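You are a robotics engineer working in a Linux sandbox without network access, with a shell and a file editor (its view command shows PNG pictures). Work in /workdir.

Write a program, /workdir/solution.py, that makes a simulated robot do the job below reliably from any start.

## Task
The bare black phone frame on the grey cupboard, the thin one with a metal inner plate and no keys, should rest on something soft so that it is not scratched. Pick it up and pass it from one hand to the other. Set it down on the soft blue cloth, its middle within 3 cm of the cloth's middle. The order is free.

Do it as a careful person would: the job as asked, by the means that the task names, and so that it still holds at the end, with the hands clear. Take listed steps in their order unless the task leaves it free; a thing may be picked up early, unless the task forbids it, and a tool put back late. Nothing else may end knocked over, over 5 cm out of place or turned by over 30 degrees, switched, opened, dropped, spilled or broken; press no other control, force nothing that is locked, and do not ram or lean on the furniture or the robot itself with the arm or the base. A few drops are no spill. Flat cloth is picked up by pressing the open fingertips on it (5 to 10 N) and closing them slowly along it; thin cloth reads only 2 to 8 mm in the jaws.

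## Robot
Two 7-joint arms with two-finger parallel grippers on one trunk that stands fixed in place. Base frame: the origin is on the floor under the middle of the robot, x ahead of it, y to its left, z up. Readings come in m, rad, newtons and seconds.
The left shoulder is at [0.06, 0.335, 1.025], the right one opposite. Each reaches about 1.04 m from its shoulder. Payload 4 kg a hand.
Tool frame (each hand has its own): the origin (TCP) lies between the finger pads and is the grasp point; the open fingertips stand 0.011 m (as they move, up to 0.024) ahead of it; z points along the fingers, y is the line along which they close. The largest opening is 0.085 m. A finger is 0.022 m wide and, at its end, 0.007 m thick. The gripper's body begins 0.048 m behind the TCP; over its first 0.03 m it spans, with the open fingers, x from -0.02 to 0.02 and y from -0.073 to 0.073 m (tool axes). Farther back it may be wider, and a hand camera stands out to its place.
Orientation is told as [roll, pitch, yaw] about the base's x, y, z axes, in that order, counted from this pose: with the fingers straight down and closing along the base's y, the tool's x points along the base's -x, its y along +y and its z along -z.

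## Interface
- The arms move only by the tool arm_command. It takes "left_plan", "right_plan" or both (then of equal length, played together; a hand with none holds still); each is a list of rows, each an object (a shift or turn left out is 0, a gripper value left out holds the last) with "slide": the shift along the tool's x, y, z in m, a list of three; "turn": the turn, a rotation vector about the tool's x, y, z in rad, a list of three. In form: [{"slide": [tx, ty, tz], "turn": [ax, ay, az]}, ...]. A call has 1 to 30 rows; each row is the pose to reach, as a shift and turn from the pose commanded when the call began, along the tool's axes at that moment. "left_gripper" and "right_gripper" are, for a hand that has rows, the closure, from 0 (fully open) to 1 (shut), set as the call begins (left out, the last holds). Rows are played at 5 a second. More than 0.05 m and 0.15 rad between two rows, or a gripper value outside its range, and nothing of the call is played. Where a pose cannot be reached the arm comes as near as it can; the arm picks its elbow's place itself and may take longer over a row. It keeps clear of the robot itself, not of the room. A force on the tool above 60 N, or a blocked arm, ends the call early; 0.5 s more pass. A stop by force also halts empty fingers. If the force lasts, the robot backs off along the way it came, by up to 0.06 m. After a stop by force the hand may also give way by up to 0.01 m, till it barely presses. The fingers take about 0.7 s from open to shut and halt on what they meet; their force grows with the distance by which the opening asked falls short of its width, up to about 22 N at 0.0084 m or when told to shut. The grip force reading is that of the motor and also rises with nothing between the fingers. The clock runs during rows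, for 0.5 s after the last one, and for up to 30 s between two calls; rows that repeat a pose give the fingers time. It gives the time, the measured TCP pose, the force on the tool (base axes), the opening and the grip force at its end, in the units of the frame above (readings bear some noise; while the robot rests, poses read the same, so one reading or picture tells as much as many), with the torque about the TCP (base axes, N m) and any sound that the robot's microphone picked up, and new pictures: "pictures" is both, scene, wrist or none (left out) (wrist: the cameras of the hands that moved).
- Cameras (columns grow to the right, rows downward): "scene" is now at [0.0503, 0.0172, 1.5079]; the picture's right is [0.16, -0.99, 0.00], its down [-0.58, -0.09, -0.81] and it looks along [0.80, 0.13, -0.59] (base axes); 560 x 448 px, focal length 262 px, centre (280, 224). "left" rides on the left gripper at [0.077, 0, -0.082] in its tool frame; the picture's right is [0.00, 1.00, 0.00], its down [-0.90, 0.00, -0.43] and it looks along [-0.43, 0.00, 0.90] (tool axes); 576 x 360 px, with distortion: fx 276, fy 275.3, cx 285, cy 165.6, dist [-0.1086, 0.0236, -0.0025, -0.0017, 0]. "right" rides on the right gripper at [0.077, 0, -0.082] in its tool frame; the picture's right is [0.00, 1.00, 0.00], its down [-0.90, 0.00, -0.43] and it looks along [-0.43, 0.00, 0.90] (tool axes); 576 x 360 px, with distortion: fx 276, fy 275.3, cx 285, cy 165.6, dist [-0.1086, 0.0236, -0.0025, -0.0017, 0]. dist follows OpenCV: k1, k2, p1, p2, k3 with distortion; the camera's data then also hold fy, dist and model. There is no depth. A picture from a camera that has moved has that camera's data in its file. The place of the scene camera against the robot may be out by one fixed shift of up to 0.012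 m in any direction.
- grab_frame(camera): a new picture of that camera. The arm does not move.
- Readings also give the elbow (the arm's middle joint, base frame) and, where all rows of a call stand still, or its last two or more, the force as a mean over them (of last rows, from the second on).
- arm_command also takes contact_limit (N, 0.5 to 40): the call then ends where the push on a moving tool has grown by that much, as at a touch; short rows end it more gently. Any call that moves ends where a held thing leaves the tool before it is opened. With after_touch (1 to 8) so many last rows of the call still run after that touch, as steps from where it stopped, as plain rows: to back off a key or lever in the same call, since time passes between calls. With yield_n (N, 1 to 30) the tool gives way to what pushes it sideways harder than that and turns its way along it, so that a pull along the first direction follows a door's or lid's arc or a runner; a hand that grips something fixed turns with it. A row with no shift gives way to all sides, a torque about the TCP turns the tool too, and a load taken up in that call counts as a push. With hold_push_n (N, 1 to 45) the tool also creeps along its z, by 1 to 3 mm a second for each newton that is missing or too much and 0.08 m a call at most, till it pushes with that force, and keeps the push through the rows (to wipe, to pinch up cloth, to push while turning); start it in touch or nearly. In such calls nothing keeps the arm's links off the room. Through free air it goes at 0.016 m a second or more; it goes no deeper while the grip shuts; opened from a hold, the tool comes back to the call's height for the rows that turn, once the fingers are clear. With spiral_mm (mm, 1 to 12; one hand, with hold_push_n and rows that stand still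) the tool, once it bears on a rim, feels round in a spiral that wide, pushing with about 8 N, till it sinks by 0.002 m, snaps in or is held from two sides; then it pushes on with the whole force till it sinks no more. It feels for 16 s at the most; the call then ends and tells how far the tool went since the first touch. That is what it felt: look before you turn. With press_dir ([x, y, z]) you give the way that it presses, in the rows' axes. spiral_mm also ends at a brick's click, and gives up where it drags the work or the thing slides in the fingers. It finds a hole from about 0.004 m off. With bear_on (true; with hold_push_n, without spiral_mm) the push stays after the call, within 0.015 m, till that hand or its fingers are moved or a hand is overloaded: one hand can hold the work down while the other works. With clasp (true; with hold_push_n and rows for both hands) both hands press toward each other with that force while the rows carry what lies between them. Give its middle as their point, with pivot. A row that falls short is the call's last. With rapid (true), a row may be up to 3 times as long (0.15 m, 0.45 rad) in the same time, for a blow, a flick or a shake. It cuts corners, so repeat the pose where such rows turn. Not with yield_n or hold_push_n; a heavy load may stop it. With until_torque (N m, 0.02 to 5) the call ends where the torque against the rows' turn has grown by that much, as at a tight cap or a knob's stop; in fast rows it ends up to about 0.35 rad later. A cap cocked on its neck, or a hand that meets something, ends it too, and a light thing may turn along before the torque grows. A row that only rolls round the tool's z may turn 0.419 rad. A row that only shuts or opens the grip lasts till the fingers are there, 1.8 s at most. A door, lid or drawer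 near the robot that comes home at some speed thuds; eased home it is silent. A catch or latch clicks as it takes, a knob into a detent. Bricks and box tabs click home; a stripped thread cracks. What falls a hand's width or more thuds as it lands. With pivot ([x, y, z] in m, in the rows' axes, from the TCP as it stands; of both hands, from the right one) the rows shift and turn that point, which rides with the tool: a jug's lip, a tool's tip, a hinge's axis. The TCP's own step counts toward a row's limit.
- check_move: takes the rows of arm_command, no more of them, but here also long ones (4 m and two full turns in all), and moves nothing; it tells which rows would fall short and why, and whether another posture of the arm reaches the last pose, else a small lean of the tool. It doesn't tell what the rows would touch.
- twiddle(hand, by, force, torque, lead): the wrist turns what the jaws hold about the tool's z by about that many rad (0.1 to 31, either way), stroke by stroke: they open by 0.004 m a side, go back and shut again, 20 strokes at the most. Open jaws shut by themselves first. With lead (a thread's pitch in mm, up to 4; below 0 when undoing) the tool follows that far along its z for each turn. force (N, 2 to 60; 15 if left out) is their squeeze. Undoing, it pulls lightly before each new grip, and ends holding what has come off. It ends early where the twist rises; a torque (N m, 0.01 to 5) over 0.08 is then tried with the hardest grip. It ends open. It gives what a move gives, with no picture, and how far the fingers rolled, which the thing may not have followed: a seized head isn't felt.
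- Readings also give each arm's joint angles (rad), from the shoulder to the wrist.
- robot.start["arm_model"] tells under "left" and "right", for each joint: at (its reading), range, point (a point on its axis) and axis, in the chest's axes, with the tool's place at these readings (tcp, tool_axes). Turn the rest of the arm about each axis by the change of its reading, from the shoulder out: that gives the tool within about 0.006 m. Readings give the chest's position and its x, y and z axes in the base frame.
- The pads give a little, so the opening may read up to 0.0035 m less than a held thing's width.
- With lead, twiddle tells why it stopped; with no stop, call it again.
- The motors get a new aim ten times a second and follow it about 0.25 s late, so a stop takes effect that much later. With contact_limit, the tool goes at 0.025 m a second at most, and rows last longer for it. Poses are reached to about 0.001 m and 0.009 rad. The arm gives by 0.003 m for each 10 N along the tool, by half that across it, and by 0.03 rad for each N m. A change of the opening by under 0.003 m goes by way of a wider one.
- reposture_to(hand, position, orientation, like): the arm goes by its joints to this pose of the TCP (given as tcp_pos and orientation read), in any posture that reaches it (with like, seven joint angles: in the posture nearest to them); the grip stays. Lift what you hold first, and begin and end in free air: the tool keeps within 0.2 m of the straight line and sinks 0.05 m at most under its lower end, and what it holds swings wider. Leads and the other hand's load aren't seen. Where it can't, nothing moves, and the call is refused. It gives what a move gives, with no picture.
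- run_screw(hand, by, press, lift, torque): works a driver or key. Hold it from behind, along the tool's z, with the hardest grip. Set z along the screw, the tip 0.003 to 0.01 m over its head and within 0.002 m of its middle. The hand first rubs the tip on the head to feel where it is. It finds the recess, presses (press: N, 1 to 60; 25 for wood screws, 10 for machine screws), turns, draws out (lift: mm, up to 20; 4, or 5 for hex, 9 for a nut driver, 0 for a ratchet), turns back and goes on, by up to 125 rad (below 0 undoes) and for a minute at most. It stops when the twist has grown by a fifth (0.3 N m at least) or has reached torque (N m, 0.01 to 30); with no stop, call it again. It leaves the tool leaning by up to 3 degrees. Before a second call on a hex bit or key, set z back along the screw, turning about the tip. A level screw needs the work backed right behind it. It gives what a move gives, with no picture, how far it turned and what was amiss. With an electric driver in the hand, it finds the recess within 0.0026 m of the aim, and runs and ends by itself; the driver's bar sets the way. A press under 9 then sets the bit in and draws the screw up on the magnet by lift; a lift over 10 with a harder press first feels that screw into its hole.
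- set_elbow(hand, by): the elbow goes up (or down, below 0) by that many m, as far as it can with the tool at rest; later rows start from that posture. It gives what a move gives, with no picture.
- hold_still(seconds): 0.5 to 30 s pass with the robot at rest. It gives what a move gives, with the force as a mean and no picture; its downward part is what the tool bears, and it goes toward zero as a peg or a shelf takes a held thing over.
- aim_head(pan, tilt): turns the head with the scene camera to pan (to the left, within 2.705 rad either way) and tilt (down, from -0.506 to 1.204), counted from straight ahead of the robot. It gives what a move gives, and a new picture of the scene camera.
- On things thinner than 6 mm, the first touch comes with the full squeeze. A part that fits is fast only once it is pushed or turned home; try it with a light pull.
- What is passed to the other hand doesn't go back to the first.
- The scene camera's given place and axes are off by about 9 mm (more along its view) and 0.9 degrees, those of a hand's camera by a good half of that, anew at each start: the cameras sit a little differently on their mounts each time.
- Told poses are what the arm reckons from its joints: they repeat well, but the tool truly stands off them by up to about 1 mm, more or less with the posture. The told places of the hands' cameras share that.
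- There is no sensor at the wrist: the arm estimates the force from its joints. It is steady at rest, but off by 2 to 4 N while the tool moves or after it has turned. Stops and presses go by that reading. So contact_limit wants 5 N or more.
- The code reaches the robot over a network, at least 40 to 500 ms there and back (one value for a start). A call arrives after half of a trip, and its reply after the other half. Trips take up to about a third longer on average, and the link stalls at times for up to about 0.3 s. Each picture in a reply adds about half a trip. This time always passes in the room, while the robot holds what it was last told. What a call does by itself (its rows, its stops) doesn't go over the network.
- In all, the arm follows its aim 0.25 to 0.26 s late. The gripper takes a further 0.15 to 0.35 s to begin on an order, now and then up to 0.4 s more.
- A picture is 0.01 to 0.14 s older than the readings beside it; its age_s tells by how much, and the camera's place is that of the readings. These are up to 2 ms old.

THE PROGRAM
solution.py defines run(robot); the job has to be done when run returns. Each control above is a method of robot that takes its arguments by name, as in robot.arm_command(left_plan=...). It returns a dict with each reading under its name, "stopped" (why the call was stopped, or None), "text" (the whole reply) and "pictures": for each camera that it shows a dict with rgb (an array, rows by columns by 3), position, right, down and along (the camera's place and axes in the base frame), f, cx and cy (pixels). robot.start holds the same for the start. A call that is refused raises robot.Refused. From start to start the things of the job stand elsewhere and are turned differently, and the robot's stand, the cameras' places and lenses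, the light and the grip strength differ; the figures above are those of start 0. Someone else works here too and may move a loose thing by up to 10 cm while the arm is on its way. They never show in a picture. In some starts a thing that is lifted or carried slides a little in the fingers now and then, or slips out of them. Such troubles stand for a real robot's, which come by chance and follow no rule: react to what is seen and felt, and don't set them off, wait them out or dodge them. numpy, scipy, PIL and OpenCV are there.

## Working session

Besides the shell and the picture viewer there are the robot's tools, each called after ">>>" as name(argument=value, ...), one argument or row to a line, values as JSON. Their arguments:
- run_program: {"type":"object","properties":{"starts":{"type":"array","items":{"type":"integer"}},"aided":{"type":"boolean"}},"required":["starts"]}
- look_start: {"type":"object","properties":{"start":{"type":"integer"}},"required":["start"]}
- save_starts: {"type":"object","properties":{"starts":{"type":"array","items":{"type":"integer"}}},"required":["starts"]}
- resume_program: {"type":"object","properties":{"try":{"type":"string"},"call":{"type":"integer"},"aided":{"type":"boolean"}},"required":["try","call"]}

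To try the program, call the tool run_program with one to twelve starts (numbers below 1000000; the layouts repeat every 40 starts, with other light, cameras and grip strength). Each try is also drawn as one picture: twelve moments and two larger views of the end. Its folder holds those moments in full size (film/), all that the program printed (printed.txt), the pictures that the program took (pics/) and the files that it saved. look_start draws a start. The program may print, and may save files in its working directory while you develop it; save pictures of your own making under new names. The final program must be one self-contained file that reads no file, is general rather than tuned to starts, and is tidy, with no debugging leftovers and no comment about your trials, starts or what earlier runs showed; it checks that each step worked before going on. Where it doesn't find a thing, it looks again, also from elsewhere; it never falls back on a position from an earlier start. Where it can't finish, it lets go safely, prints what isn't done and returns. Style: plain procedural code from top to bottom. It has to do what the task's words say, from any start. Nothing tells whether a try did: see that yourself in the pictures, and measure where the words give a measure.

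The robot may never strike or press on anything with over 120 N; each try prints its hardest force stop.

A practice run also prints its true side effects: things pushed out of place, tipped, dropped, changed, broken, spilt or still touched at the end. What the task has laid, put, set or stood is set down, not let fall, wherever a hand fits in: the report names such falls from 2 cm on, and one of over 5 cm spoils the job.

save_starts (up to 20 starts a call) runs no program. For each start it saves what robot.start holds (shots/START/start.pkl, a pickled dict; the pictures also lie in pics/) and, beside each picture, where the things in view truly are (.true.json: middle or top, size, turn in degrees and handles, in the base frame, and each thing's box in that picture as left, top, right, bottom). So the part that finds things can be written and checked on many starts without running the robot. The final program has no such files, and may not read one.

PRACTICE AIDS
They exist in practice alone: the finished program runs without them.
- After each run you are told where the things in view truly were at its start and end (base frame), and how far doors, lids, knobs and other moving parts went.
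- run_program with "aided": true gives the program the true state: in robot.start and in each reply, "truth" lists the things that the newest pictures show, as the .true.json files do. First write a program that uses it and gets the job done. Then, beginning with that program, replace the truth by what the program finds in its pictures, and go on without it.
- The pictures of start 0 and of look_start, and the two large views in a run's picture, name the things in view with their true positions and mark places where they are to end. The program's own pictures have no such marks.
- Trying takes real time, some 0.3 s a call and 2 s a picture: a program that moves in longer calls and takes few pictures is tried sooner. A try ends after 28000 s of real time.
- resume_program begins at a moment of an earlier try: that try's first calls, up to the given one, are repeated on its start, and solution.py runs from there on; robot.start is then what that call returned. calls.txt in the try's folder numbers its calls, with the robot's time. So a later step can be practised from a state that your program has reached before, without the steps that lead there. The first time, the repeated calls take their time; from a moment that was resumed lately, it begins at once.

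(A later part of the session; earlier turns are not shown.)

```bash
cd /workdir/dev && cat build.sh hook.py && cat -n main.py
```

```text
#!/bin/bash
cd /workdir/dev
if [ "$1" = dev ]; then cat main.py hook.py > ../solution.py; else cp main.py ../solution.py; fi
python3 -c "import ast;ast.parse(open('/workdir/solution.py').read())" && wc -l ../solution.py


# ---- development wrapper
import pickle as _pickle, sys as _sys, time as _time
_run = run
def run(robot):
    log, notes = [], open("notes.txt", "w")
    def note(*a): print(*a, file=notes, flush=True)
    def stack():
        f, names = _sys._getframe(2), []
        while f and f.f_code.co_name != "run":
            names.append(f.f_code.co_name); f = f.f_back
        return ">".join(n for n in names[::-1] if n not in ("send_rows", "wrapped"))
    class Proxy:
        start, Refused = robot.start, robot.Refused
        def __getattr__(self, name):
            def call(**kw):
                r = getattr(robot, name)(**kw); tag = stack(); log.append((tag, name, r))
                hand = kw.get("hand") or kw.get("camera") or ("left" if "left_plan" in kw else "right")
                if name == "grab_frame":
                    t = [t for t in r.get("truth", []) if t["name"] == "phone frame"]
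                    note(len(log), tag, hand, "PIC", *[(t["centre"], t["yaw"], t["tilt"], t["foot_top_z"]) for t in t])
                else:
                    note(len(log), tag, hand, "t", r["clock"], r[hand + "_tcp_pos"], "w", r[hand + "_gripper_width"], "F", r[hand + "_force"], "el", np.round(r[hand + "_elbow"], 2).tolist(), r["stopped"] or "")
                return r
            return call
    def spy(name):
        f = globals()[name]
        def wrapped(*a, **k):
            out = f(*a, **k)
            T = out[1] if isinstance(out, tuple) else out
            extra = "%.3f" % out[0] if isinstance(out, tuple) else ""
            note("      ->", name, extra, None if T is None else (np.round(T[:3, 3], 4).tolist(), np.round(Rotation.from_matrix(T[:3, :3]).as_euler("xyz", degrees=True), 1).tolist()))
            return out
        globals()[name] = wrapped
    if not globals().get("_spied"):
        for n in ("find_lying_frame", "find_cloth", "see_held_frame"): spy(n)
    try: _run(Proxy())
    finally: _pickle.dump(log, open("log.pkl", "wb"))
     1	"""Pick up the bare phone frame, pass it to the other hand and set it down on the blue cloth.
     2	
     3	Lengths are in metres. A pose is a 4 x 4 matrix in the base frame. The phone frame's own x runs
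     4	along it and its z points out of its open side. It is gripped across its width, one end by each
     5	hand. The hands lean back with their cameras on top, so each sees the whole frame as it holds it.
     6	"""
     7	from types import SimpleNamespace
     8	
     9	import cv2
    10	import numpy as np
    11	from numpy.linalg import inv, norm
    12	from scipy.spatial.transform import Rotation
    13	
    14	X, Y, Z = np.eye(3)
    15	SIDE = {"left": 1, "right": -1}
    16	OTHER = {"left": "right", "right": "left"}
    17	
    18	# The things: sizes by which they are recognised.
    19	LENGTH, WIDTH, THICKNESS = 0.140, 0.068, 0.006
    20	PLATE_ENDS, PLATE_HALF_WIDTH, STRIP_SIDES = (-0.0466, 0.0276), 0.0272, (-0.0039, 0.0065)
    21	CLOTH_SIDE, CLOTH_THICKNESS = 0.138, 0.005
    22	ROUGH_WORKTOP = 0.8  # a first guess of the cupboard's height, replaced by what the fingers feel
    23	
    24	# The hands.
    25	OPEN, NARROW = 0.085, 0.075  # finger openings
    26	LEAN = np.radians(45)
    27	REACHES = (0.05, 0.036, 0.057)  # places to grip, counted from the frame's middle
    28	TAKING_DEPTH = 0.004  # how far the taking fingers reach under the frame
    29	HOVER, CARRY, NEAR, LOW = 0.10, 0.04, 0.025, 0.008  # heights over the grip or the resting place
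    30	PASSING_TILT = np.radians(18)  # towards the robot, which brings both wrists into easy reach
    31	
    32	# Where each hand waits and overlooks the cupboard: position, heading and the arm's posture.
    33	POSTS = {
    34	    "left": ([0.58, 0.17, 1.03], 0.0, [1.08, 0.24, 0.72, 2.01, 0.59, 0.26, -0.95]),
    35	    "right": ([0.56, -0.24, 1.03], 0.7, [0.0, 0.2, 0.08, 2.02, 2.04, -0.58, -1.5]),
    36	}
    37	OTHER_VIEWS = ([0.05, -0.07, -0.04], [0.0, 0.04, 0.08])  # shifts from a post: ahead, outward, up
    38	
    39	GOOD_FIT = 0.65  # share of a model's edge points that must be found in a picture
    40	PLACING_TOLERANCE = 0.02
    41	ATTEMPTS = 10
    42	
    43	
    44	class Setback(Exception):
    45	    """A step did not work."""
    46	
    47	
    48	# ---------------------------------------------------------------- poses
    49	
    50	def shift(vector):
    51	    pose = np.eye(4)
    52	    pose[:3, 3] = vector
    53	    return pose
    54	
    55	
    56	def turn(vector):
    57	    pose = np.eye(4)
    58	    pose[:3, :3] = cv2.Rodrigues(np.array(vector, float))[0]
    59	    return pose
    60	
    61	
    62	def raised(pose, height):
    63	    return shift(height * Z) @ pose
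    64	
    65	
    66	def apply(pose, points):
    67	    return points @ pose[:3, :3].T + pose[:3, 3]
    68	
    69	
    70	def difference(start, end):
    71	    """The shift and the rotation vector that lead from one pose to another."""
    72	    return end[:3, 3] - start[:3, 3], Rotation.from_matrix(end[:3, :3] @ start[:3, :3].T).as_rotvec()
    73	
    74	
    75	def distance(start, end):
    76	    """How far two poses are apart, with a turn counted at half the frame's length."""
    77	    slide, spin = difference(start, end)
    78	    return max(norm(slide), norm(spin) * LENGTH / 2)
    79	
    80	
    81	def path(start, goals, step):
    82	    """Poses along straight lines through the goals, at most a step or 0.1 rad apart."""
    83	    poses = []
    84	    for goal in goals:
    85	        slide, spin = difference(start, goal)
    86	        count = 1 + int(max(norm(slide) / step, norm(spin) / 0.1))
    87	        for share in np.arange(1, count + 1) / count:
    88	            poses.append(shift(start[:3, 3] + share * slide) @ turn(share * spin) @ shift(-start[:3, 3]) @ start)
    89	        start = goal
    90	    return poses
    91	
    92	
    93	def flat(position, heading):
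    94	    return shift(position) @ turn(heading * Z)
    95	
    96	
    97	def heading_of(pose):
    98	    return np.arctan2(pose[1, 0], pose[0, 0])
    99	
   100	
   101	def facing(frame, direction):
   102	    """The frame's pose, taken end for end if need be, so that its x points along the direction."""
   103	    return frame if frame[:3, 0] @ direction > 0 else frame @ turn(np.pi * Z)
   104	
   105	
   106	def leaning(pose):
   107	    """The tool's pose that points ahead and down along a pose's x, with the camera on top."""
   108	    return pose @ turn(-LEAN * Y) @ turn(np.pi * X)
   109	
   110	
   111	def post(hand):
   112	    return leaning(flat(*POSTS[hand][:2]))
   113	
   114	
   115	def fingertip(opening):
   116	    """The point between the fingertips' lower corners, in the tool's axes; they advance as they close."""
   117	    return np.array([-0.011, 0, np.sqrt(0.057**2 - (opening / 2 - 0.005)**2) - 0.0319])
   118	
   119	
   120	def grip_pose(frame, reach, depth=0.0):
   121	    """The tool's pose that grips the near end of the frame, the fingertips so deep under its underside."""
   122	    return leaning(frame @ shift([-reach, 0, -THICKNESS / 2 - depth])) @ shift(-fingertip(WIDTH))
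   123	
   124	
   125	# ---------------------------------------------------------------- pictures
   126	
   127	def make_view(picture):
   128	    grey = cv2.GaussianBlur(picture["rgb"].astype(np.float32).max(axis=2), (0, 0), 0.8)
   129	    axes = np.array([picture["right"], picture["down"], picture["along"]], float)
   130	    return dict(picture, axes=axes, grey=grey + 0.15 * grey.mean())
   131	
   132	
   133	def sample(view, image, points):
   134	    """The image's values at a table of points in the room; NaN outside the picture."""
   135	    x, y, z = np.moveaxis((points - view["position"]) @ view["axes"].T, -1, 0)
   136	    x, y = x / np.maximum(z, 1e-3), y / np.maximum(z, 1e-3)
   137	    k1, k2, p1, p2, k3 = view["dist"]
   138	    r2 = np.minimum(x * x + y * y, 3)
   139	    radial = 1 + r2 * (k1 + r2 * (k2 + r2 * k3))
   140	    column = view["cx"] + view["f"] * (x * radial + 2 * p1 * x * y + p2 * (r2 + 2 * x * x))
   141	    row = view["cy"] + view["fy"] * (y * radial + p1 * (r2 + 2 * y * y) + 2 * p2 * x * y)
   142	    return cv2.remap(image, np.float32(column), np.float32(row), cv2.INTER_LINEAR, borderValue=np.nan)
   143	
   144	
   145	def edge_model(*outlines):
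   146	    """Points and directions along outlines that, as the camera sees them, are dark on their left."""
   147	    lines = [np.array(line, float) for corners in outlines for line in zip(corners, corners[1:])]
   148	    shares = np.linspace(0.1, 0.9, 16)[:, None]
   149	    return (np.concatenate([a + shares * (b - a) for a, b in lines]),
   150	            np.repeat([b - a for a, b in lines], len(shares), axis=0))
   151	
   152	
   153	def frame_edges(with_rim):
   154	    """The metal plate and the strip on it, which measure best; the rim's two ends tell the frame from other things."""
   155	    (near, far), side, (right, left) = PLATE_ENDS, PLATE_HALF_WIDTH, STRIP_SIDES
   156	    floor, top, end = -0.001, 0.002, LENGTH / 2
   157	    plate = [(near, side, floor), (far, side, floor), (far, -side, floor), (near, -side, floor), (near, side, floor)]
   158	    strip = [(near, right, floor), (far, right, floor)], [(far, left, floor), (near, left, floor)]
   159	    rim = [(end, -0.03, top), (end, 0.03, top)], [(-end, 0.03, top), (-end, -0.03, top)]
   160	    return edge_model(plate, *strip, *(rim if with_rim else ()))
   161	
   162	
   163	def pad_edges(opening):
   164	    """The dark inner faces of the two finger pads."""
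   165	    tip = fingertip(opening)[2]
   166	    corners = [(0.012, tip - 0.036), (0.012, tip), (-0.012, tip), (-0.012, tip - 0.036)]
   167	    return edge_model([(x, opening / 2, z) for x, z in corners], [(x, -opening / 2, z) for x, z in corners[::-1]])
   168	
   169	
   170	def place_edges(view, model, pose):
   171	    """The model's points in the room, and for each the step of one pixel across its edge."""
   172	    points = apply(pose, model[0])
   173	    rays = points - view["position"]
   174	    across = np.cross(rays, model[1] @ pose[:3, :3].T)
   175	    return points, across * (norm(rays, axis=1) / norm(across, axis=1) / view["f"])[:, None]
   176	
   177	
   178	def snap_to_edges(view, model, pose, pivot, play):
   179	    """Pull the model onto the nearest edges; gives the share of its points that lie on one, and its pose."""
   180	    for pixels in (5, 4, 3, 2, 2):
   181	        points, across = place_edges(view, model, pose)
   182	        offsets = np.arange(-pixels - 1, pixels + 1.1, 0.25)
   183	        profiles = sample(view, view["grey"], points[:, None] + offsets[:, None] * across[:, None])
   184	        rise = np.nan_to_num((profiles[:, 8:] - profiles[:, :-8]) / profiles.mean(axis=1, keepdims=True))
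   185	        miss, clearness = offsets[4 + rise.argmax(axis=1)], np.clip(rise.max(axis=1) / 0.1, 0, 1)
   186	        weight = clearness / (1 + (miss / (0.3 * pixels))**2)
   187	        slope = across @ pivot[:3, :3] / (across**2).sum(axis=1, keepdims=True)
   188	        jacobian = np.c_[slope, np.cross(apply(inv(pivot), points), slope)] * play
   189	        step = play * np.linalg.solve(jacobian.T * weight @ jacobian + np.eye(6), jacobian.T @ (weight * miss))
   190	        pose = pivot @ shift(step[:3]) @ turn(step[3:]) @ inv(pivot) @ pose
   191	    return np.mean(clearness * (np.abs(miss) < 1.1)), pose
   192	
   193	
   194	def fit_edges(view, model, guess, pivot, play):
   195	    """The best fit of the model near a guess; play is how far it may shift along and turn about the pivot's axes."""
   196	    play, fit = np.array(play), (0, guess)
   197	    for share in (1, 0.4):
   198	        steps = np.random.default_rng(0).uniform(-share, share, (1500, 6)) * play
   199	        steps[0] = 0
   200	        changes = np.tile(np.eye(4), (len(steps), 1, 1))
   201	        changes[:, :3, 3], changes[:, :3, :3] = steps[:, :3], Rotation.from_rotvec(steps[:, 3:]).as_matrix()
   202	        changes = pivot @ changes @ inv(pivot)
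   203	        points, across = place_edges(view, model, fit[1])
   204	        points = points @ changes[:, :3, :3].transpose(0, 2, 1) + changes[:, None, :3, 3]
   205	        light, dark = (sample(view, view["grey"], points + pixels * across) for pixels in (3, -3))
   206	        contrast = np.clip(np.nan_to_num(np.log(light / dark)), -0.3, 0.3).mean(axis=1)
   207	        starts = changes[[0, *np.argsort(-contrast)[:6]]] @ fit[1]
   208	        fit = max((snap_to_edges(view, model, pose, pivot, play) for pose in starts), key=lambda fit: fit[0])
   209	    return fit
   210	
   211	
   212	CELL = 0.003
   213	
   214	
   215	def plan_grid(height):
   216	    """A level grid of points over all that the hands can reach."""
   217	    x, y = np.meshgrid(np.arange(0.4, 1.1, CELL), np.arange(-0.6, 0.6, CELL), indexing="ij")
   218	    return np.dstack([x, y, np.full_like(x, height)])
   219	
   220	
   221	def frame_candidates(view, table):
   222	    """Poses on the table that look like a black slab with a bright plate in it."""
   223	    grid = plan_grid(table + THICKNESS / 2)
   224	    plan = np.log(sample(view, view["grey"], grid))
   225	    plan = np.where(np.isnan(plan), np.nanmedian(plan), plan)
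   226	    headings, scores = np.radians(np.arange(0, 360, 10)), []
   227	    x, y = CELL * np.mgrid[-30:31, -30:31]
   228	    for heading in headings:
   229	        along, aside = x * np.cos(heading) + y * np.sin(heading), np.abs(y * np.cos(heading) - x * np.sin(heading))
   230	        outside = np.maximum(np.abs(along) - LENGTH / 2, aside - WIDTH / 2)
   231	        plate = (PLATE_ENDS[0] < along) & (along < PLATE_ENDS[1]) & (aside < PLATE_HALF_WIDTH)
   232	        window = outside < 0.006
   233	        pattern = np.where(plate, 1 - 0.4 * (aside < 0.005), 0.5 * (outside > 0))
   234	        pattern = (pattern - pattern[window].mean()) / pattern[window].std()
   235	        match, mean, power = (cv2.filter2D(image, -1, np.float32(kernel * window / window.sum()))
   236	                              for image, kernel in ((plan, pattern), (plan, 1), (plan**2, 1)))
   237	        scores.append(match / np.sqrt(power - mean**2 + 0.01))
   238	    score, heading = np.max(scores, axis=0), headings[np.argmax(scores, axis=0)]
   239	    peaks = np.argwhere(score == cv2.dilate(score, np.ones((11, 11))))
   240	    peaks = sorted(map(tuple, peaks), key=lambda peak: -score[peak])[:6]
   241	    return [flat(grid[peak], heading[peak]) for peak in peaks]
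   242	
   243	
   244	def find_lying_frame(view, table, expected=None):
   245	    """The pose of the frame where it lies, or None."""
   246	    model, play = frame_edges(with_rim=True), np.array([0.012, 0.008, 0.012, 0.05, 0.05, 0.12])
< truncated lines 291-439 >
..., here, here, [0.013, 0.013, 0.013, 0, 0, 0])
   396	        if quality > job.mount_fit[hand]:
   397	            job.mount_fit[hand], job.mount_error[hand] = quality, (inv(here) @ seen)[:3, 3]
   398	    view["position"] = view["position"] - here[:3, :3] @ job.mount_error[hand]
   399	    return view
   400	
   401	
   402	def views_from_posts(job, hands):
   403	    """Pictures from hands that wait at their posts and then, as long as more are asked for, from elsewhere."""
   404	    for hand in hands:
   405	        yield look(job, hand)
   406	    for offset in OTHER_VIEWS:
   407	        for hand in hands:
   408	            move(job, hand, [shift(np.multiply(offset, [1, SIDE[hand], 1])) @ post(hand)])
   409	            view = look(job, hand)
   410	            move(job, hand, [post(hand)])
   411	            yield view
   412	
   413	
   414	def locate_frame(job):
   415	    for view in views_from_posts(job, ["left", "right"]):
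   416	        frame = find_lying_frame(view, job.table)
   417	        if frame is not None:
   418	            return frame
   419	    raise Setback("the phone frame is not to be seen")
   420	
   421	
   422	def locate_cloth(job, views):
   423	    for view in views:
   424	        cloth = find_cloth(view, job.table, job.cloth)
   425	        if cloth is not None:
   426	            job.cloth = cloth
   427	            return
   428	    raise Setback("the blue cloth is not to be seen")
   429	
   430	
   431	def see_held_frame(job, holder, looker):
   432	    """Check that the frame is still held and measure anew, with one hand's camera, how it sits in the fingers."""
   433	    if not holds(job, holder):
   434	        raise Setback(f"the frame is not in the {holder} hand")
   435	    view, here = look(job, looker), tool(job, holder)
   436	    play = [0.007, 0.003, 0.007, 0.03, 0.4, 0.03]
   437	    quality, frame = fit_edges(view, frame_edges(with_rim=False), here @ job.held, here, play)
   438	    if quality > GOOD_FIT:
   439	        job.held = inv(here) @ frame
   440	    return here @ job.held
   441	
   442	
   443	def carry(job, hand, goals):
   444	    """Take the held frame through the goals, making up at each for any slide in the fingers."""
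   445	    for goal in goals:
   446	        move(job, hand, [goal], step=0.025, carried=facing(job.held, Z))
   447	        see_held_frame(job, hand, hand)
   448	
   449	
   450	# ---------------------------------------------------------------- routes of the frame
   451	
   452	def lifting_route(frame):
   453	    """Just off the table and back towards the hand, clear of whatever overhangs the far end; then up."""
   454	    free = raised(frame, 0.005) @ turn(0.03 * Y)
   455	    return [free, free @ shift(-0.025 * X), raised(frame, CARRY) @ shift(-0.025 * X)]
   456	
   457	
   458	def carrying_route(job, hand, frame):
   459	    """Low over the table: into line with the cloth, away from the things at the back, and then sideways over it."""
   460	    goal = raised(resting_pose(job.cloth, hand), CARRY) if job.taker else passing_pose(job.cloth, hand)
   461	    in_line = flat([goal[0, 3], frame[1, 3], goal[2, 3]], heading_of(frame))
   462	    sideways = path(in_line, [goal], 0.01)
   463	    return [in_line, sideways[len(sideways) // 2], goal]
   464	
   465	
   466	def passing_pose(cloth, hand):
   467	    """Where the frame changes hands, low over the cloth; its x points away from this hand."""
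   468	    return shift(cloth[:3, 3] + CARRY * Z) @ turn(-PASSING_TILT * Y) @ turn(-SIDE[hand] * np.pi / 2 * Z)
   469	
   470	
   471	def resting_pose(cloth, hand):
   472	    """The frame on the middle of the cloth: square to it, or corner to corner if the hand reaches across."""
   473	    slant = 0 if SIDE[hand] * cloth[1, 3] > 0 else -SIDE[hand] * np.pi / 4
   474	    return raised(cloth, THICKNESS / 2) @ turn(slant * Z)
   475	
   476	
   477	def squared(frame, direction):
   478	    """The lying frame's pose without the slight tilt that is only an error of sight."""
   479	    frame = facing(frame, direction)
   480	    roll = np.arcsin(frame[2, 1])
   481	    return flat(frame[:3, 3], heading_of(frame)) @ turn(X * (roll if abs(roll) > 0.05 else 0))
   482	
   483	
   484	# ---------------------------------------------------------------- the steps of the job
   485	
   486	def choose_hand(job, frame):
   487	    """The hand that is to pick the frame up, the direction it points in, and the posture it starts from."""
   488	    hands = [job.taker] if job.taker else sorted(SIDE, key=lambda hand: SIDE[hand] * job.cloth[1, 3])
   489	    options = []
   490	    for hand in hands:
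   491	        from_shoulder = frame[:3, 3] - job.robot.start["arm_model"][hand]["point"][1]
   492	        for direction in (from_shoulder * [1, 1, 0], from_shoulder * [-1, -1, 0]):
   493	            lying = squared(frame, direction)
   494	            route = [raised(lying, HOVER), lying] + lifting_route(lying) + carrying_route(job, hand, lying)
   495	            cost, joints = best_posture(job.robot, hand, [grip_pose(pose, job.reach) for pose in route])
   496	            if cost < 1:
   497	                return hand, lying[:3, 0], joints
   498	            options.append((cost, hand, lying[:3, 0], joints))
   499	    cost, *choice = min(options, key=lambda option: option[0])
   500	    if cost > 2:
   501	        raise Setback("the frame lies out of reach")
   502	    return choice
   503	
   504	
   505	def line_up(job, hand, frame, direction):
   506	    """Follow the lying frame down, stage by stage, until the fingertips are just over it and it lies still."""
   507	    height = HOVER
   508	    for _ in range(15):
   509	        goal, here = grip_pose(squared(frame, direction), job.reach), tool(job, hand)
   510	        if height == HOVER:
   511	            move(job, hand, [raised(here, max(0, goal[2, 3] + HOVER - here[2, 3])), raised(goal, HOVER)])
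   512	        else:
   513	            move(job, hand, [raised(goal, height)], step=0.005, contact_limit=10,
   514	                 **{hand + "_gripper": 1 - NARROW / OPEN})
   515	        seen = find_lying_frame(look(job, hand), job.table, frame)
   516	        if seen is None and height == HOVER:
   517	            raise Setback("the frame is no longer under the hand")
   518	        miss = np.inf if seen is None else distance(goal, grip_pose(squared(seen, direction), job.reach))
   519	        frame = frame if seen is None else seen
   520	        if height == LOW and miss < 0.002:
   521	            return frame
   522	        height = HOVER if miss > 0.02 else NEAR if height == HOVER or miss > 0.004 else LOW
   523	    raise Setback("the frame does not lie still")
   524	
   525	
   526	def pick_up(job, hand, frame, direction):
   527	    """Set the fingertips down on either side of the frame, grip it and lift it."""
   528	    frame = line_up(job, hand, frame, direction)
   529	    touch_down(job, hand, 0.018)
   530	    frame, here = find_lying_frame(look(job, hand), job.table, frame), tool(job, hand)
   531	    if frame is None:
   532	        raise Setback("the frame is not between the fingers")
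   533	    along, aside, above = apply(inv(facing(frame, direction)) @ here, fingertip(NARROW)) + [job.reach, 0, THICKNESS / 2]
   534	    if abs(along) > 0.006 or abs(aside) > (NARROW - WIDTH) / 2:
   535	        raise Setback("the frame is not between the fingers")
   536	    if above > 0.002:
   537	        job.reach = REACHES[(REACHES.index(job.reach) + 1) % len(REACHES)]
   538	        raise Setback("a fingertip came down on something beside the frame")
   539	    job.table = apply(here, fingertip(NARROW))[2]
   540	    move(job, hand, [raised(here, max(0.001, -above))])
   541	    set_fingers(job, hand, 0)
   542	    job.held = inv(tool(job, hand)) @ frame
   543	    lying = facing(see_held_frame(job, hand, hand), direction)
   544	    move(job, hand, lifting_route(lying), step=0.008, carried=facing(job.held, Z))
   545	    return facing(see_held_frame(job, hand, hand), direction)
   546	
   547	
   548	def take_hold(job, giver, taker):
   549	    """Bring the open fingers down around the free end of the held frame and close them."""
   550	    frame, direction = tool(job, giver) @ job.held, -SIDE[taker] * Y
   551	    for height in (0.06, NEAR, 0, 0, 0):
   552	        goal = grip_pose(facing(frame, direction), REACHES[0], TAKING_DEPTH - height)
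   553	        move(job, taker, [goal], **({} if height > NEAR else {"step": 0.005, "contact_limit": 10}))
   554	        frame = see_held_frame(job, giver, taker)
   555	        if distance(tool(job, taker), grip_pose(facing(frame, direction), REACHES[0], TAKING_DEPTH)) < 0.0025:
   556	            set_fingers(job, taker, 0)
   557	            break
   558	    if not holds(job, taker):
   559	        raise Setback("the second hand got no hold of the frame")
   560	    return frame
   561	
   562	
   563	def pass_over(job, giver):
   564	    """Pass the held frame to the other hand over the cloth and take the first hand away."""
   565	    taker = OTHER[giver]
   566	    passing, resting = passing_pose(job.cloth, taker), resting_pose(job.cloth, taker)
   567	    route = [passing @ shift(0.06 * Z), passing, raised(resting, CARRY), resting, raised(resting, HOVER)]
   568	    take_posture(job, taker, best_posture(job.robot, taker, [grip_pose(pose, REACHES[0]) for pose in route])[1])
   569	    for tries_left in (2, 1, 0):
   570	        carry(job, giver, [passing_pose(job.cloth, giver)])
   571	        try:
   572	            frame = take_hold(job, giver, taker)
   573	            break
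   574	        except Setback:
   575	            if not tries_left or not holds(job, giver):
   576	                raise
   577	            set_fingers(job, taker, OPEN)
   578	            move(job, taker, [raised(tool(job, taker), 0.05)])
   579	    set_fingers(job, giver, OPEN)
   580	    if not holds(job, taker):
   581	        raise Setback("the frame fell as the first hand let go")
   582	    job.taker, job.held = taker, inv(tool(job, taker)) @ frame
   583	    withdraw(job, giver)
   584	    see_held_frame(job, taker, taker)
   585	
   586	
   587	def lay_down(job, hand):
   588	    """Lower the held frame onto the middle of the cloth until it rests there, and let go."""
   589	    for _ in range(4):
   590	        cloth = job.cloth
   591	        carry(job, hand, [raised(resting_pose(cloth, hand), CARRY)])
   592	        locate_cloth(job, [look(job, hand)])
   593	        if distance(cloth, job.cloth) < 0.01:
   594	            break
   595	    resting = resting_pose(job.cloth, hand)
   596	    carry(job, hand, [raised(resting, NEAR), raised(resting, 0.012) @ turn(0.02 * Y)])
   597	    for _ in range(3):
   598	        touch_down(job, hand, 0.02)
   599	        if see_held_frame(job, hand, hand)[2, 3] < resting[2, 3] + 0.007:
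   600	            withdraw(job, hand)
   601	            return
   602	    raise Setback("the frame does not come to rest on the cloth")
   603	
   604	
   605	def withdraw(job, hand):
   606	    """Open the fingers, lift the hand clear and bring it back to its post."""
   607	    here = tool(job, hand)
   608	    if distance(here, post(hand)) < 0.01:
   609	        return
   610	    if job.now[hand + "_gripper_width"] < NARROW - 0.002:
   611	        set_fingers(job, hand, NARROW + 0.002)
   612	    move(job, hand, [raised(here, max(0, job.table + HOVER + NEAR - here[2, 3]))], step=0.02)
   613	    set_fingers(job, hand, OPEN)
   614	    if strain(job.robot, hand, np.array(job.now[hand + "_joint angles"]), [post(hand)]) < 0.7:
   615	        move(job, hand, [post(hand)])
   616	    else:
   617	        take_posture(job, hand, POSTS[hand][2])
   618	
   619	
   620	def let_go_safely(job):
   621	    """Bring both hands back to their posts; one that still holds the frame sets it down first."""
   622	    for hand in sorted(SIDE, key=lambda hand: (holds(job, hand), hand == job.taker)):
   623	        try:
   624	            if holds(job, hand) and not holds(job, OTHER[hand]):
   625	                touch_down(job, hand, tool(job, hand)[2, 3] - job.table)
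   626	            withdraw(job, hand)
   627	        except (Setback, job.robot.Refused) as setback:
   628	            print(f"The {hand} hand could not withdraw: {setback}")
   629	
   630	
   631	def go_to_posts(job):
   632	    """Draw both hands in to free air, and from there turn them to overlook the cupboard."""
   633	    far = [hand for hand in SIDE if distance(tool(job, hand), post(hand)) > 0.01]
   634	    for hand in far:
   635	        here = tool(job, hand)
   636	        move(job, hand, [shift([0.42, 0.22 * SIDE[hand], 1.05] - here[:3, 3]) @ here], **{hand + "_gripper": 0})
   637	    for hand in far:
   638	        take_posture(job, hand, POSTS[hand][2])
   639	
   640	
   641	def run(robot):
   642	    job = SimpleNamespace(
   643	        robot=robot,
   644	        now=robot.start,  # the latest readings
   645	        mount_error=dict.fromkeys(SIDE, np.zeros(3)),  # of each hand's camera, in the tool's axes
   646	        mount_fit=dict.fromkeys(SIDE, 0.5),  # how well the pads were seen when that was measured
   647	        table=ROUGH_WORKTOP,
   648	        cloth=None,  # its pose when last seen
   649	        reach=REACHES[0],
   650	        held=None,  # the frame's pose in the axes of the hand that holds it
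   651	        taker=None)  # the hand that the frame was passed to; only this one handles it from then on
   652	    for attempts_left in range(ATTEMPTS, -1, -1):
   653	        try:
   654	            go_to_posts(job)
   655	            locate_cloth(job, views_from_posts(job, ["right", "left"]))
   656	            frame = locate_frame(job)
   657	            off_centre = norm((frame - job.cloth)[:2, 3])
   658	            if job.taker and off_centre < PLACING_TOLERANCE:
   659	                print(f"Done: the frame changed hands and lies {off_centre * 100:.1f} cm from the cloth's middle.")
   660	                return
   661	            if not attempts_left:
   662	                break
   663	
   664	            hand, direction, joints = choose_hand(job, frame)
   665	            take_posture(job, hand, joints)
   666	            frame = pick_up(job, hand, frame, direction)
   667	            locate_cloth(job, views_from_posts(job, [OTHER[hand]]))
   668	            carry(job, hand, carrying_route(job, hand, frame))
   669	            if not job.taker:
   670	                pass_over(job, hand)
   671	            lay_down(job, job.taker)
   672	        except (Setback, robot.Refused) as setback:
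   673	            print(f"Setback: {setback}")
   674	            let_go_safely(job)
   675	    if not job.taker:
   676	        print("Not done: the frame has not been passed from one hand to the other.")
   677	    print("Not done: the frame is not known to lie on the middle of the cloth.")
```

```bash
cd /workdir/dev && sed -n 244,400p main.py
```

```text
def find_lying_frame(view, table, expected=None):
    """The pose of the frame where it lies, or None."""
    model, play = frame_edges(with_rim=True), np.array([0.012, 0.008, 0.012, 0.05, 0.05, 0.12])
    fits = [] if expected is None else [fit_edges(view, model, expected, expected, play)]
    if not fits or fits[0][0] < 0.85:
        fits += [fit_edges(view, model, pose, pose, play) for pose in frame_candidates(view, table)]
    quality, frame = max(fits, key=lambda fit: fit[0])
    return snap_to_edges(view, frame_edges(with_rim=False), frame, frame, play)[1] if quality > GOOD_FIT else None


def find_cloth(view, table, last):
    """The cloth's pose, or None. If it shows only in part, it has moved no more than that part proves."""
    grid = plan_grid(table + CLOTH_THICKNESS)
    red, _, blue = cv2.split(cv2.GaussianBlur(view["rgb"].astype(np.float32), (0, 0), 1) + 8)
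    blueness = sample(view, np.log(blue / red), grid)
    mask = np.nan_to_num(blueness - np.nanmedian(blueness)) > 0.35
    if last is not None:
        mask &= norm(grid - last[:3, 3], axis=2) < 0.2
    mask = cv2.morphologyEx(np.uint8(mask), cv2.MORPH_OPEN, np.ones((3, 3)))
    cover = cv2.blur(np.float32(mask), (int(CLOTH_SIDE / CELL),) * 2)
    if cover.max() < 0.1:
        return None
    middle = grid[np.unravel_index(cover.argmax(), cover.shape)]
    points = grid[(mask > 0) & (norm(grid - middle, axis=2) < 0.9 * CLOTH_SIDE)]
    centre, sides, angle = cv2.minAreaRect(np.float32(points[:, :2]))
    if np.abs(np.array(sides) - CLOTH_SIDE).max() < 0.015:
        return flat([*centre, middle[2]], np.radians((angle + 45) % 90 - 45))
    if last is None:
        return None
    points = apply(inv(last), points)
    centre, slack = (points.max(axis=0) + points.min(axis=0)) / 2, np.maximum(CLOTH_SIDE - np.ptp(points, axis=0), 0) / 2
    return last @ shift(centre - np.clip(centre, -slack, slack))


# ---------------------------------------------------------------- the arms' postures

def arm_shape(robot, hand, joints):
    """The tool's pose at these joint angles, and each joint's axis and a point on it."""
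    model = robot.start["arm_model"][hand]
    link, tool_pose = shift(robot.start["chest position"]), shift(model["tcp"])
    link[:3, :3], tool_pose[:3, :3] = np.transpose(robot.start["chest axes"]), np.transpose(model["tool_axes"])
    axes, points = [], []
    for axis, point, angle in zip(np.array(model["axis"]), np.array(model["point"]), joints - model["at"]):
        axes.append(link[:3, :3] @ axis)
        points.append(apply(link, point))
        link = link @ shift(point) @ turn(angle * axis) @ shift(-point)
    return link @ tool_pose, np.array(axes), np.array(points)


def follow(robot, hand, joints, goal):
    """The joint angles that reach a pose by the least motion, the error left, and the joints' points."""
    for _ in range(8):
        pose, axes, points = arm_shape(robot, hand, joints)
        slide, spin = difference(pose, goal)
        error = np.r_[slide, 0.3 * spin]
        if norm(error) < 3e-4:
            break
        jacobian = np.r_[np.cross(axes, pose[:3, 3] - points).T, 0.3 * axes.T]
        step = jacobian.T @ np.linalg.solve(jacobian @ jacobian.T + 1e-4 * np.eye(6), error)
        joints = joints + step / max(1, np.abs(step).max() / 0.4)
    return joints, norm(error), points


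def strain(robot, hand, joints, route):
    """How hard a route is for the arm. Over 1, it falls short, nears a joint's limit,
    lets the elbow swing wide or low, or comes near the other hand's post."""
    low, high = np.transpose(robot.start["arm_model"][hand]["range"])
    worst = 0
    for pose in path(arm_shape(robot, hand, joints)[0], route, 0.04):
        joints, error, points = follow(robot, hand, joints, pose)
        shoulder, elbow, wrist = points[[1, 3, 5]]
        outward = SIDE[hand] * np.cross(Z, wrist - shoulder)
        room = norm(np.linspace(wrist, pose[:3, 3], 4) - POSTS[OTHER[hand]][0], axis=1).min()
        worst = max(worst, error / 0.002, 2 - np.minimum(joints - low, high - joints).min() / 0.15,
                    (elbow - shoulder) @ outward / norm(outward) / 0.06, (0.05 - SIDE[hand] * elbow[1]) / 0.12,
                    (wrist[2] + 0.06 - elbow[2]) / 0.06, (0.27 - room) / 0.1)
    return worst


def best_posture(robot, hand, route):
    """The least strain of a route from the hand's post, and the posture there that gives it."""
    usual = follow(robot, hand, np.array(POSTS[hand][2]), post(hand))[0]
    options = [(strain(robot, hand, usual, route), usual)]
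    for swing in (0.15, -0.15):
        joints = usual
        for _ in range(8):
            if min(option[0] for option in options) < 0.7:
                break
            joints = follow(robot, hand, joints + swing * np.array([1, 0, 1, 0, 0, 0, 0]), post(hand))[0]
            options.append((strain(robot, hand, joints, route), joints))
    return min(options, key=lambda option: option[0])


# ---------------------------------------------------------------- moving and looking

UPRIGHT = np.diag([-1.0, 1.0, -1.0])  # the tool's axes when its orientation reads zero


def tool(job, hand):
    pose = shift(job.now[hand + "_tcp_pos"])
    pose[:3, :3] = Rotation.from_euler("xyz", job.now[hand + "_orientation"]).as_matrix() @ UPRIGHT
    return pose


def holds(job, hand):
    return WIDTH / 2 < job.now[hand + "_gripper_width"] < WIDTH + 0.003


def send_rows(job, hand, poses, **options):
    """Take the tool through the poses; gives why it stopped, or None."""
    for first in range(0, len(poses), 30):
        steps = [difference(np.eye(4), inv(tool(job, hand)) @ pose) for pose in poses[first:first + 30]]
        rows = [{"slide": slide.tolist(), "turn": spin.tolist()} for slide, spin in steps]
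        job.now = job.robot.arm_command(**{hand + "_plan": rows}, **options)
        if job.now["stopped"]:
            return job.now["stopped"]
    return None


def move(job, hand, goals, step=0.04, carried=np.eye(4), **options):
    """Take the tool, or what it carries at that pose in its axes, through the goals."""
    poses = [pose @ inv(carried) for pose in path(tool(job, hand) @ carried, goals, step)]
    stopped = send_rows(job, hand, poses, **options)
    if stopped or distance(tool(job, hand), poses[-1]) > 0.008:
        raise Setback(stopped or f"the {hand} hand fell short of its goal")


def touch_down(job, hand, travel):
    """Lower the hand gently until it touches; tells whether it did."""
    here = tool(job, hand)
    return bool(send_rows(job, hand, path(here, [raised(here, -travel)], 0.001), contact_limit=5))


def set_fingers(job, hand, opening):
    job.now = job.robot.arm_command(**{hand + "_plan": [{"slide": [0, 0, 0]}], hand + "_gripper": 1 - opening / OPEN})


def take_posture(job, hand, joints):
    """Bring the hand to its post with the arm in this posture."""
    if np.abs(np.array(job.now[hand + "_joint angles"]) - joints).max() > 0.1:
        orientation = Rotation.from_matrix(post(hand)[:3, :3] @ UPRIGHT).as_euler("xyz")
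        job.now = job.robot.reposture_to(hand=hand, position=POSTS[hand][0], orientation=orientation.tolist(),
                                         like=[float(angle) for angle in joints])
    move(job, hand, [post(hand)])


def look(job, hand):
    """A picture from the hand's camera, its place corrected by where it sees the open finger pads."""
    view = make_view(job.robot.grab_frame(camera=hand)["pictures"][hand])
    here, opening = tool(job, hand), job.now[hand + "_gripper_width"]
    if opening > OPEN - 0.001:
        quality, seen = fit_edges(view, pad_edges(opening), here, here, [0.013, 0.013, 0.013, 0, 0, 0])
        if quality > job.mount_fit[hand]:
            job.mount_fit[hand], job.mount_error[hand] = quality, (inv(here) @ seen)[:3, 3]
    view["position"] = view["position"] - here[:3, :3] @ job.mount_error[hand]
    return view
```

```bash
cd /workdir/dev && sed -i 's/\[post(hand)\]) < 0.7:/[post(hand)]) < 1:/' main.py && grep -n "post(hand)\]) <" main.py && ./build.sh dev
```

```text
614:    if strain(job.robot, hand, np.array(job.now[hand + "_joint angles"]), [post(hand)]) < 1:
716 ../solution.py
```

>>> run_program(
  starts=[0,1,5,7],
  aided=true,
)

```text
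start 0: the program ran to its end; ended at 113 s after 61 calls; force stops 0; side effects: none; picture: runs/010_start0/film.png
truly, at the start (base frame, m): phone frame middle [0.772, 0.123, 0.803], turned -90.0 degrees; wiping cloth middle [0.724, -0.123, 0.803], its own corners [[0.65, -0.054, 0.805], [0.656, -0.191, 0.803], [0.793, -0.19, 0.803], [0.787, -0.052, 0.803]], 100% lying open; steel dish middle [0.73, -0.29, 0.818], turned -90.0 degrees; flat battery middle [0.75, 0.21, 0.802], turned -94.0 degrees; new battery middle [0.75, 0.3, 0.802], turned -84.0 degrees
truly, at the end (base frame, m): phone frame middle [0.724, -0.122, 0.808], turned 91.0 degrees; wiping cloth middle [0.723, -0.123, 0.803], its own corners [[0.65, -0.055, 0.805], [0.656, -0.191, 0.803], [0.793, -0.19, 0.803], [0.787, -0.052, 0.803]], 100% lying open; steel dish middle [0.73, -0.29, 0.818], turned -90.0 degrees; flat battery middle [0.75, 0.21, 0.802], turned -94.0 degrees; new battery middle [0.75, 0.3, 0.802], turned -84.0 degrees; speakers drawer middle [0.969, 0.165, 1.026], slid to -0.0 (shut 0.0, open 0.113); flex strips drawer middle [0.969, 0.165, 0.974], slid to 0.0 (shut 0.0, open 0.113); sim trays drawer middle [0.969, 0.254, 1.026], slid to 0.0 (shut 0.0, open 0.113); buzzers drawer middle [0.969, 0.076, 1.026], slid to 0.0 (shut 0.0, open 0.113); ports drawer middle [0.969, 0.254, 0.974], slid to 0.0 (shut 0.0, open 0.113); antennas drawer middle [0.969, 0.165, 0.922], slid to -0.0 (shut 0.0, open 0.113); shields drawer middle [0.969, 0.076, 0.974], slid to -0.0 (shut 0.0, open 0.113); mics drawer middle [0.969, 0.254, 0.922], slid to 0.0 (shut 0.0, open 0.113); sockets drawer middle [0.969, 0.076, 0.922], slid to -0.0 (shut 0.0, open 0.113); lenses drawer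 middle [0.969, 0.165, 0.87], slid to -0.0 (shut 0.0, open 0.113); screws drawer middle [0.969, 0.343, 1.026], slid to 0.0 (shut 0.0, open 0.113)
truly, parts that move: speakers drawer slides from 0 (shut) to 113 (open) mm: -0 at the start, -0 to -0 on the way, -0 at the end; flex strips drawer slides from 0 (shut) to 113 (open) mm: 0 at the start, 0 to 0 on the way, 0 at the end; sim trays drawer slides from 0 (shut) to 113 (open) mm: 0 at the start, 0 to 0 on the way, 0 at the end; buzzers drawer slides from 0 (shut) to 113 (open) mm: 0 at the start, 0 to 0 on the way, 0 at the end; ports drawer slides from 0 (shut) to 113 (open) mm: 0 at the start, 0 to 0 on the way, 0 at the end; antennas drawer slides from 0 (shut) to 113 (open) mm: -0 at the start, -0 to -0 on the way, -0 at the end; shields drawer slides from 0 (shut) to 113 (open) mm: -0 at the start, -0 to -0 on the way, -0 at the end; mics drawer slides from 0 (shut) to 113 (open) mm: 0 at the start, 0 to 0 on the way, 0 at the end
Done: the frame changed hands and lies 0.6 cm from the cloth's middle.

start 1: the program ran to its end; ended at 103 s after 61 calls; force stops 0; side effects: none; picture: runs/010_start1/film.png
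truly, at the start (base frame, m): phone frame middle [0.83, 0.182, 0.803], turned -90.0 degrees; wiping cloth middle [0.774, -0.123, 0.803], its own corners [[0.7, -0.054, 0.805], [0.706, -0.191, 0.803], [0.843, -0.19, 0.803], [0.837, -0.052, 0.803]], 100% lying open; flat battery middle [0.829, 0.26, 0.802], turned -94.0 degrees; new battery middle [0.829, 0.35, 0.802], turned -84.0 degrees; steel dish middle [0.78, -0.29, 0.818], turned -90.0 degrees
truly, at the end (base frame, m): phone frame middle [0.775, -0.124, 0.808], turned 90.0 degrees; wiping cloth middle [0.773, -0.123, 0.803], its own corners [[0.7, -0.054, 0.805], [0.706, -0.192, 0.803], [0.843, -0.19, 0.803], [0.837, -0.052, 0.803]], 100% lying open; steel dish middle [0.78, -0.29, 0.818], turned -90.0 degrees; flat battery middle [0.829, 0.26, 0.802], turned -94.0 degrees; new battery middle [0.829, 0.35, 0.802], turned -84.0 degrees; speakers drawer middle [1.019, 0.165, 1.026], slid to -0.0 (shut 0.0, open 0.113); flex strips drawer middle [1.019, 0.165, 0.974], slid to 0.0 (shut 0.0, open 0.113); sim trays drawer middle [1.019, 0.254, 1.026], slid to 0.0 (shut 0.0, open 0.113); buzzers drawer middle [1.019, 0.076, 1.026], slid to 0.0 (shut 0.0, open 0.113); ports drawer middle [1.019, 0.254, 0.974], slid to 0.0 (shut 0.0, open 0.113)
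truly, parts that move: speakers drawer slides from 0 (shut) to 113 (open) mm: -0 at the start, -0 to -0 on the way, -0 at the end; flex strips drawer slides from 0 (shut) to 113 (open) mm: 0 at the start, 0 to 0 on the way, 0 at the end; sim trays drawer slides from 0 (shut) to 113 (open) mm: 0 at the start, 0 to 0 on the way, 0 at the end; buzzers drawer slides from 0 (shut) to 113 (open) mm: 0 at the start, 0 to 0 on the way, 0 at the end; ports drawer slides from 0 (shut) to 113 (open) mm: 0 at the start, 0 to 0 on the way, 0 at the end; antennas drawer slides from 0 (shut) to 113 (open) mm: -0 at the start, -0 to -0 on the way, -0 at the end; lenses drawer slides from 0 (shut) to 113 (open) mm: -0 at the start, -0 to -0 on the way, -0 at the end; mics drawer slides from 0 (shut) to 113 (open) mm: 0 at the start, 0 to 0 on the way, 0 at the end
Done: the frame changed hands and lies 0.7 cm from the cloth's middle.

start 5: the program ran to its end; ended at 140 s after 85 calls; force stops 0; side effects: none; picture: runs/010_start5/film.png
truly, at the start (base frame, m): phone frame middle [0.792, 0.066, 0.803], turned -90.0 degrees; wiping cloth middle [0.724, -0.172, 0.803], its own corners [[0.65, -0.104, 0.805], [0.656, -0.241, 0.803], [0.793, -0.24, 0.803], [0.787, -0.102, 0.803]], 100% lying open; steel dish middle [0.73, -0.34, 0.818], turned -90.0 degrees
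truly, at the end (base frame, m): phone frame middle [0.721, -0.173, 0.808], turned 91.0 degrees; wiping cloth middle [0.721, -0.175, 0.803], its own corners [[0.647, -0.108, 0.805], [0.655, -0.245, 0.803], [0.792, -0.241, 0.803], [0.784, -0.104, 0.803]], 100% lying open; steel dish middle [0.73, -0.34, 0.818], turned -90.0 degrees; flat battery middle [0.823, 0.21, 0.802], turned -94.0 degrees; new battery middle [0.823, 0.3, 0.802], turned -84.0 degrees; sim trays drawer middle [0.969, 0.205, 1.026], slid to 0.0 (shut 0.0, open 0.113); speakers drawer middle [0.969, 0.116, 1.026], slid to -0.0 (shut 0.0, open 0.113); ports drawer middle [0.969, 0.205, 0.974], slid to 0.0 (shut 0.0, open 0.113); flex strips drawer middle [0.969, 0.116, 0.974], slid to 0.0 (shut 0.0, open 0.113); mics drawer middle [0.969, 0.205, 0.922], slid to 0.0 (shut 0.0, open 0.113); antennas drawer middle [0.969, 0.116, 0.922], slid to -0.0 (shut 0.0, open 0.113); screws drawer middle [0.969, 0.294, 1.026], slid to 0.0 (shut 0.0, open 0.113); cameras drawer middle [0.969, 0.294, 0.974], slid to -0.0 (shut 0.0, open 0.113); buzzers drawer middle [0.969, 0.027, 1.026], slid to 0.0 (shut 0.0, open 0.113); battery charger middle [0.89, -0.11, 0.813], turned -90.0 degrees; shields drawer middle [0.969, 0.027, 0.974], slid to -0.0 (shut 0.0, open 0.113)
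truly, parts that move: sim trays drawer slides from 0 (shut) to 113 (open) mm: 0 at the start, 0 to 0 on the way, 0 at the end; speakers drawer slides from 0 (shut) to 113 (open) mm: -0 at the start, -0 to -0 on the way, -0 at the end; ports drawer slides from 0 (shut) to 113 (open) mm: 0 at the start, 0 to 0 on the way, 0 at the end; flex strips drawer slides from 0 (shut) to 113 (open) mm: 0 at the start, 0 to 0 on the way, 0 at the end; mics drawer slides from 0 (shut) to 113 (open) mm: 0 at the start, 0 to 0 on the way, 0 at the end; antennas drawer slides from 0 (shut) to 113 (open) mm: -0 at the start, -0 to -0 on the way, -0 at the end; buzzers drawer slides from 0 (shut) to 113 (open) mm: 0 at the start, 0 to 0 on the way, 0 at the end; shields drawer slides from 0 (shut) to 113 (open) mm: -0 at the start, -0 to -0 on the way, -0 at the end
Setback: stopped in row 1 (left hand): the held thing left the tool; the commanded pose is now the measured one
Done: the frame changed hands and lies 0.7 cm from the cloth's middle.

start 7: the program ran to its end; ended at 106 s after 65 calls; force stops 0; side effects: none; picture: runs/010_start7/film.png
truly, at the start (base frame, m): phone frame middle [0.727, 0.244, 0.803], turned -90.0 degrees; wiping cloth middle [0.724, -0.073, 0.803], its own corners [[0.65, -0.004, 0.805], [0.656, -0.141, 0.803], [0.793, -0.14, 0.803], [0.787, -0.002, 0.803]], 100% lying open; steel dish middle [0.73, -0.24, 0.818], turned -90.0 degrees
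truly, at the end (base frame, m): phone frame middle [0.724, -0.073, 0.808], turned 90.0 degrees; wiping cloth middle [0.723, -0.073, 0.803], its own corners [[0.65, -0.005, 0.805], [0.656, -0.142, 0.803], [0.793, -0.14, 0.803], [0.787, -0.002, 0.803]], 100% lying open; steel dish middle [0.73, -0.24, 0.818], turned -90.0 degrees; flat battery middle [0.75, 0.342, 0.802], turned -94.0 degrees; new battery middle [0.75, 0.432, 0.802], turned -84.0 degrees; buzzers drawer middle [0.969, 0.126, 1.026], slid to 0.0 (shut 0.0, open 0.113); speakers drawer middle [0.969, 0.215, 1.026], slid to -0.0 (shut 0.0, open 0.113); shields drawer middle [0.969, 0.126, 0.974], slid to -0.0 (shut 0.0, open 0.113); flex strips drawer middle [0.969, 0.215, 0.974], slid to 0.0 (shut 0.0, open 0.113); sockets drawer middle [0.969, 0.126, 0.922], slid to -0.0 (shut 0.0, open 0.113); antennas drawer middle [0.969, 0.215, 0.922], slid to -0.0 (shut 0.0, open 0.113); sim trays drawer middle [0.969, 0.304, 1.026], slid to 0.0 (shut 0.0, open 0.113); ports drawer middle [0.969, 0.304, 0.974], slid to 0.0 (shut 0.0, open 0.113); battery charger middle [0.89, -0.01, 0.813], turned -90.0 degrees; picks drawer middle [0.969, 0.126, 0.87], slid to 0.0 (shut 0.0, open 0.113); lenses drawer middle [0.969, 0.215, 0.87], slid to -0.0 (shut 0.0, open 0.113)
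truly, parts that move: buzzers drawer slides from 0 (shut) to 113 (open) mm: 0 at the start, 0 to 0 on the way, 0 at the end; speakers drawer slides from 0 (shut) to 113 (open) mm: -0 at the start, -0 to -0 on the way, -0 at the end; shields drawer slides from 0 (shut) to 113 (open) mm: -0 at the start, -0 to -0 on the way, -0 at the end; flex strips drawer slides from 0 (shut) to 113 (open) mm: 0 at the start, 0 to 0 on the way, 0 at the end; sockets drawer slides from 0 (shut) to 113 (open) mm: -0 at the start, -0 to -0 on the way, -0 at the end; antennas drawer slides from 0 (shut) to 113 (open) mm: -0 at the start, -0 to -0 on the way, -0 at the end; sim trays drawer slides from 0 (shut) to 113 (open) mm: 0 at the start, 0 to 0 on the way, 0 at the end; ports drawer slides from 0 (shut) to 113 (open) mm: 0 at the start, 0 to 0 on the way, 0 at the end
Done: the frame changed hands and lies 0.5 cm from the cloth's middle.
```

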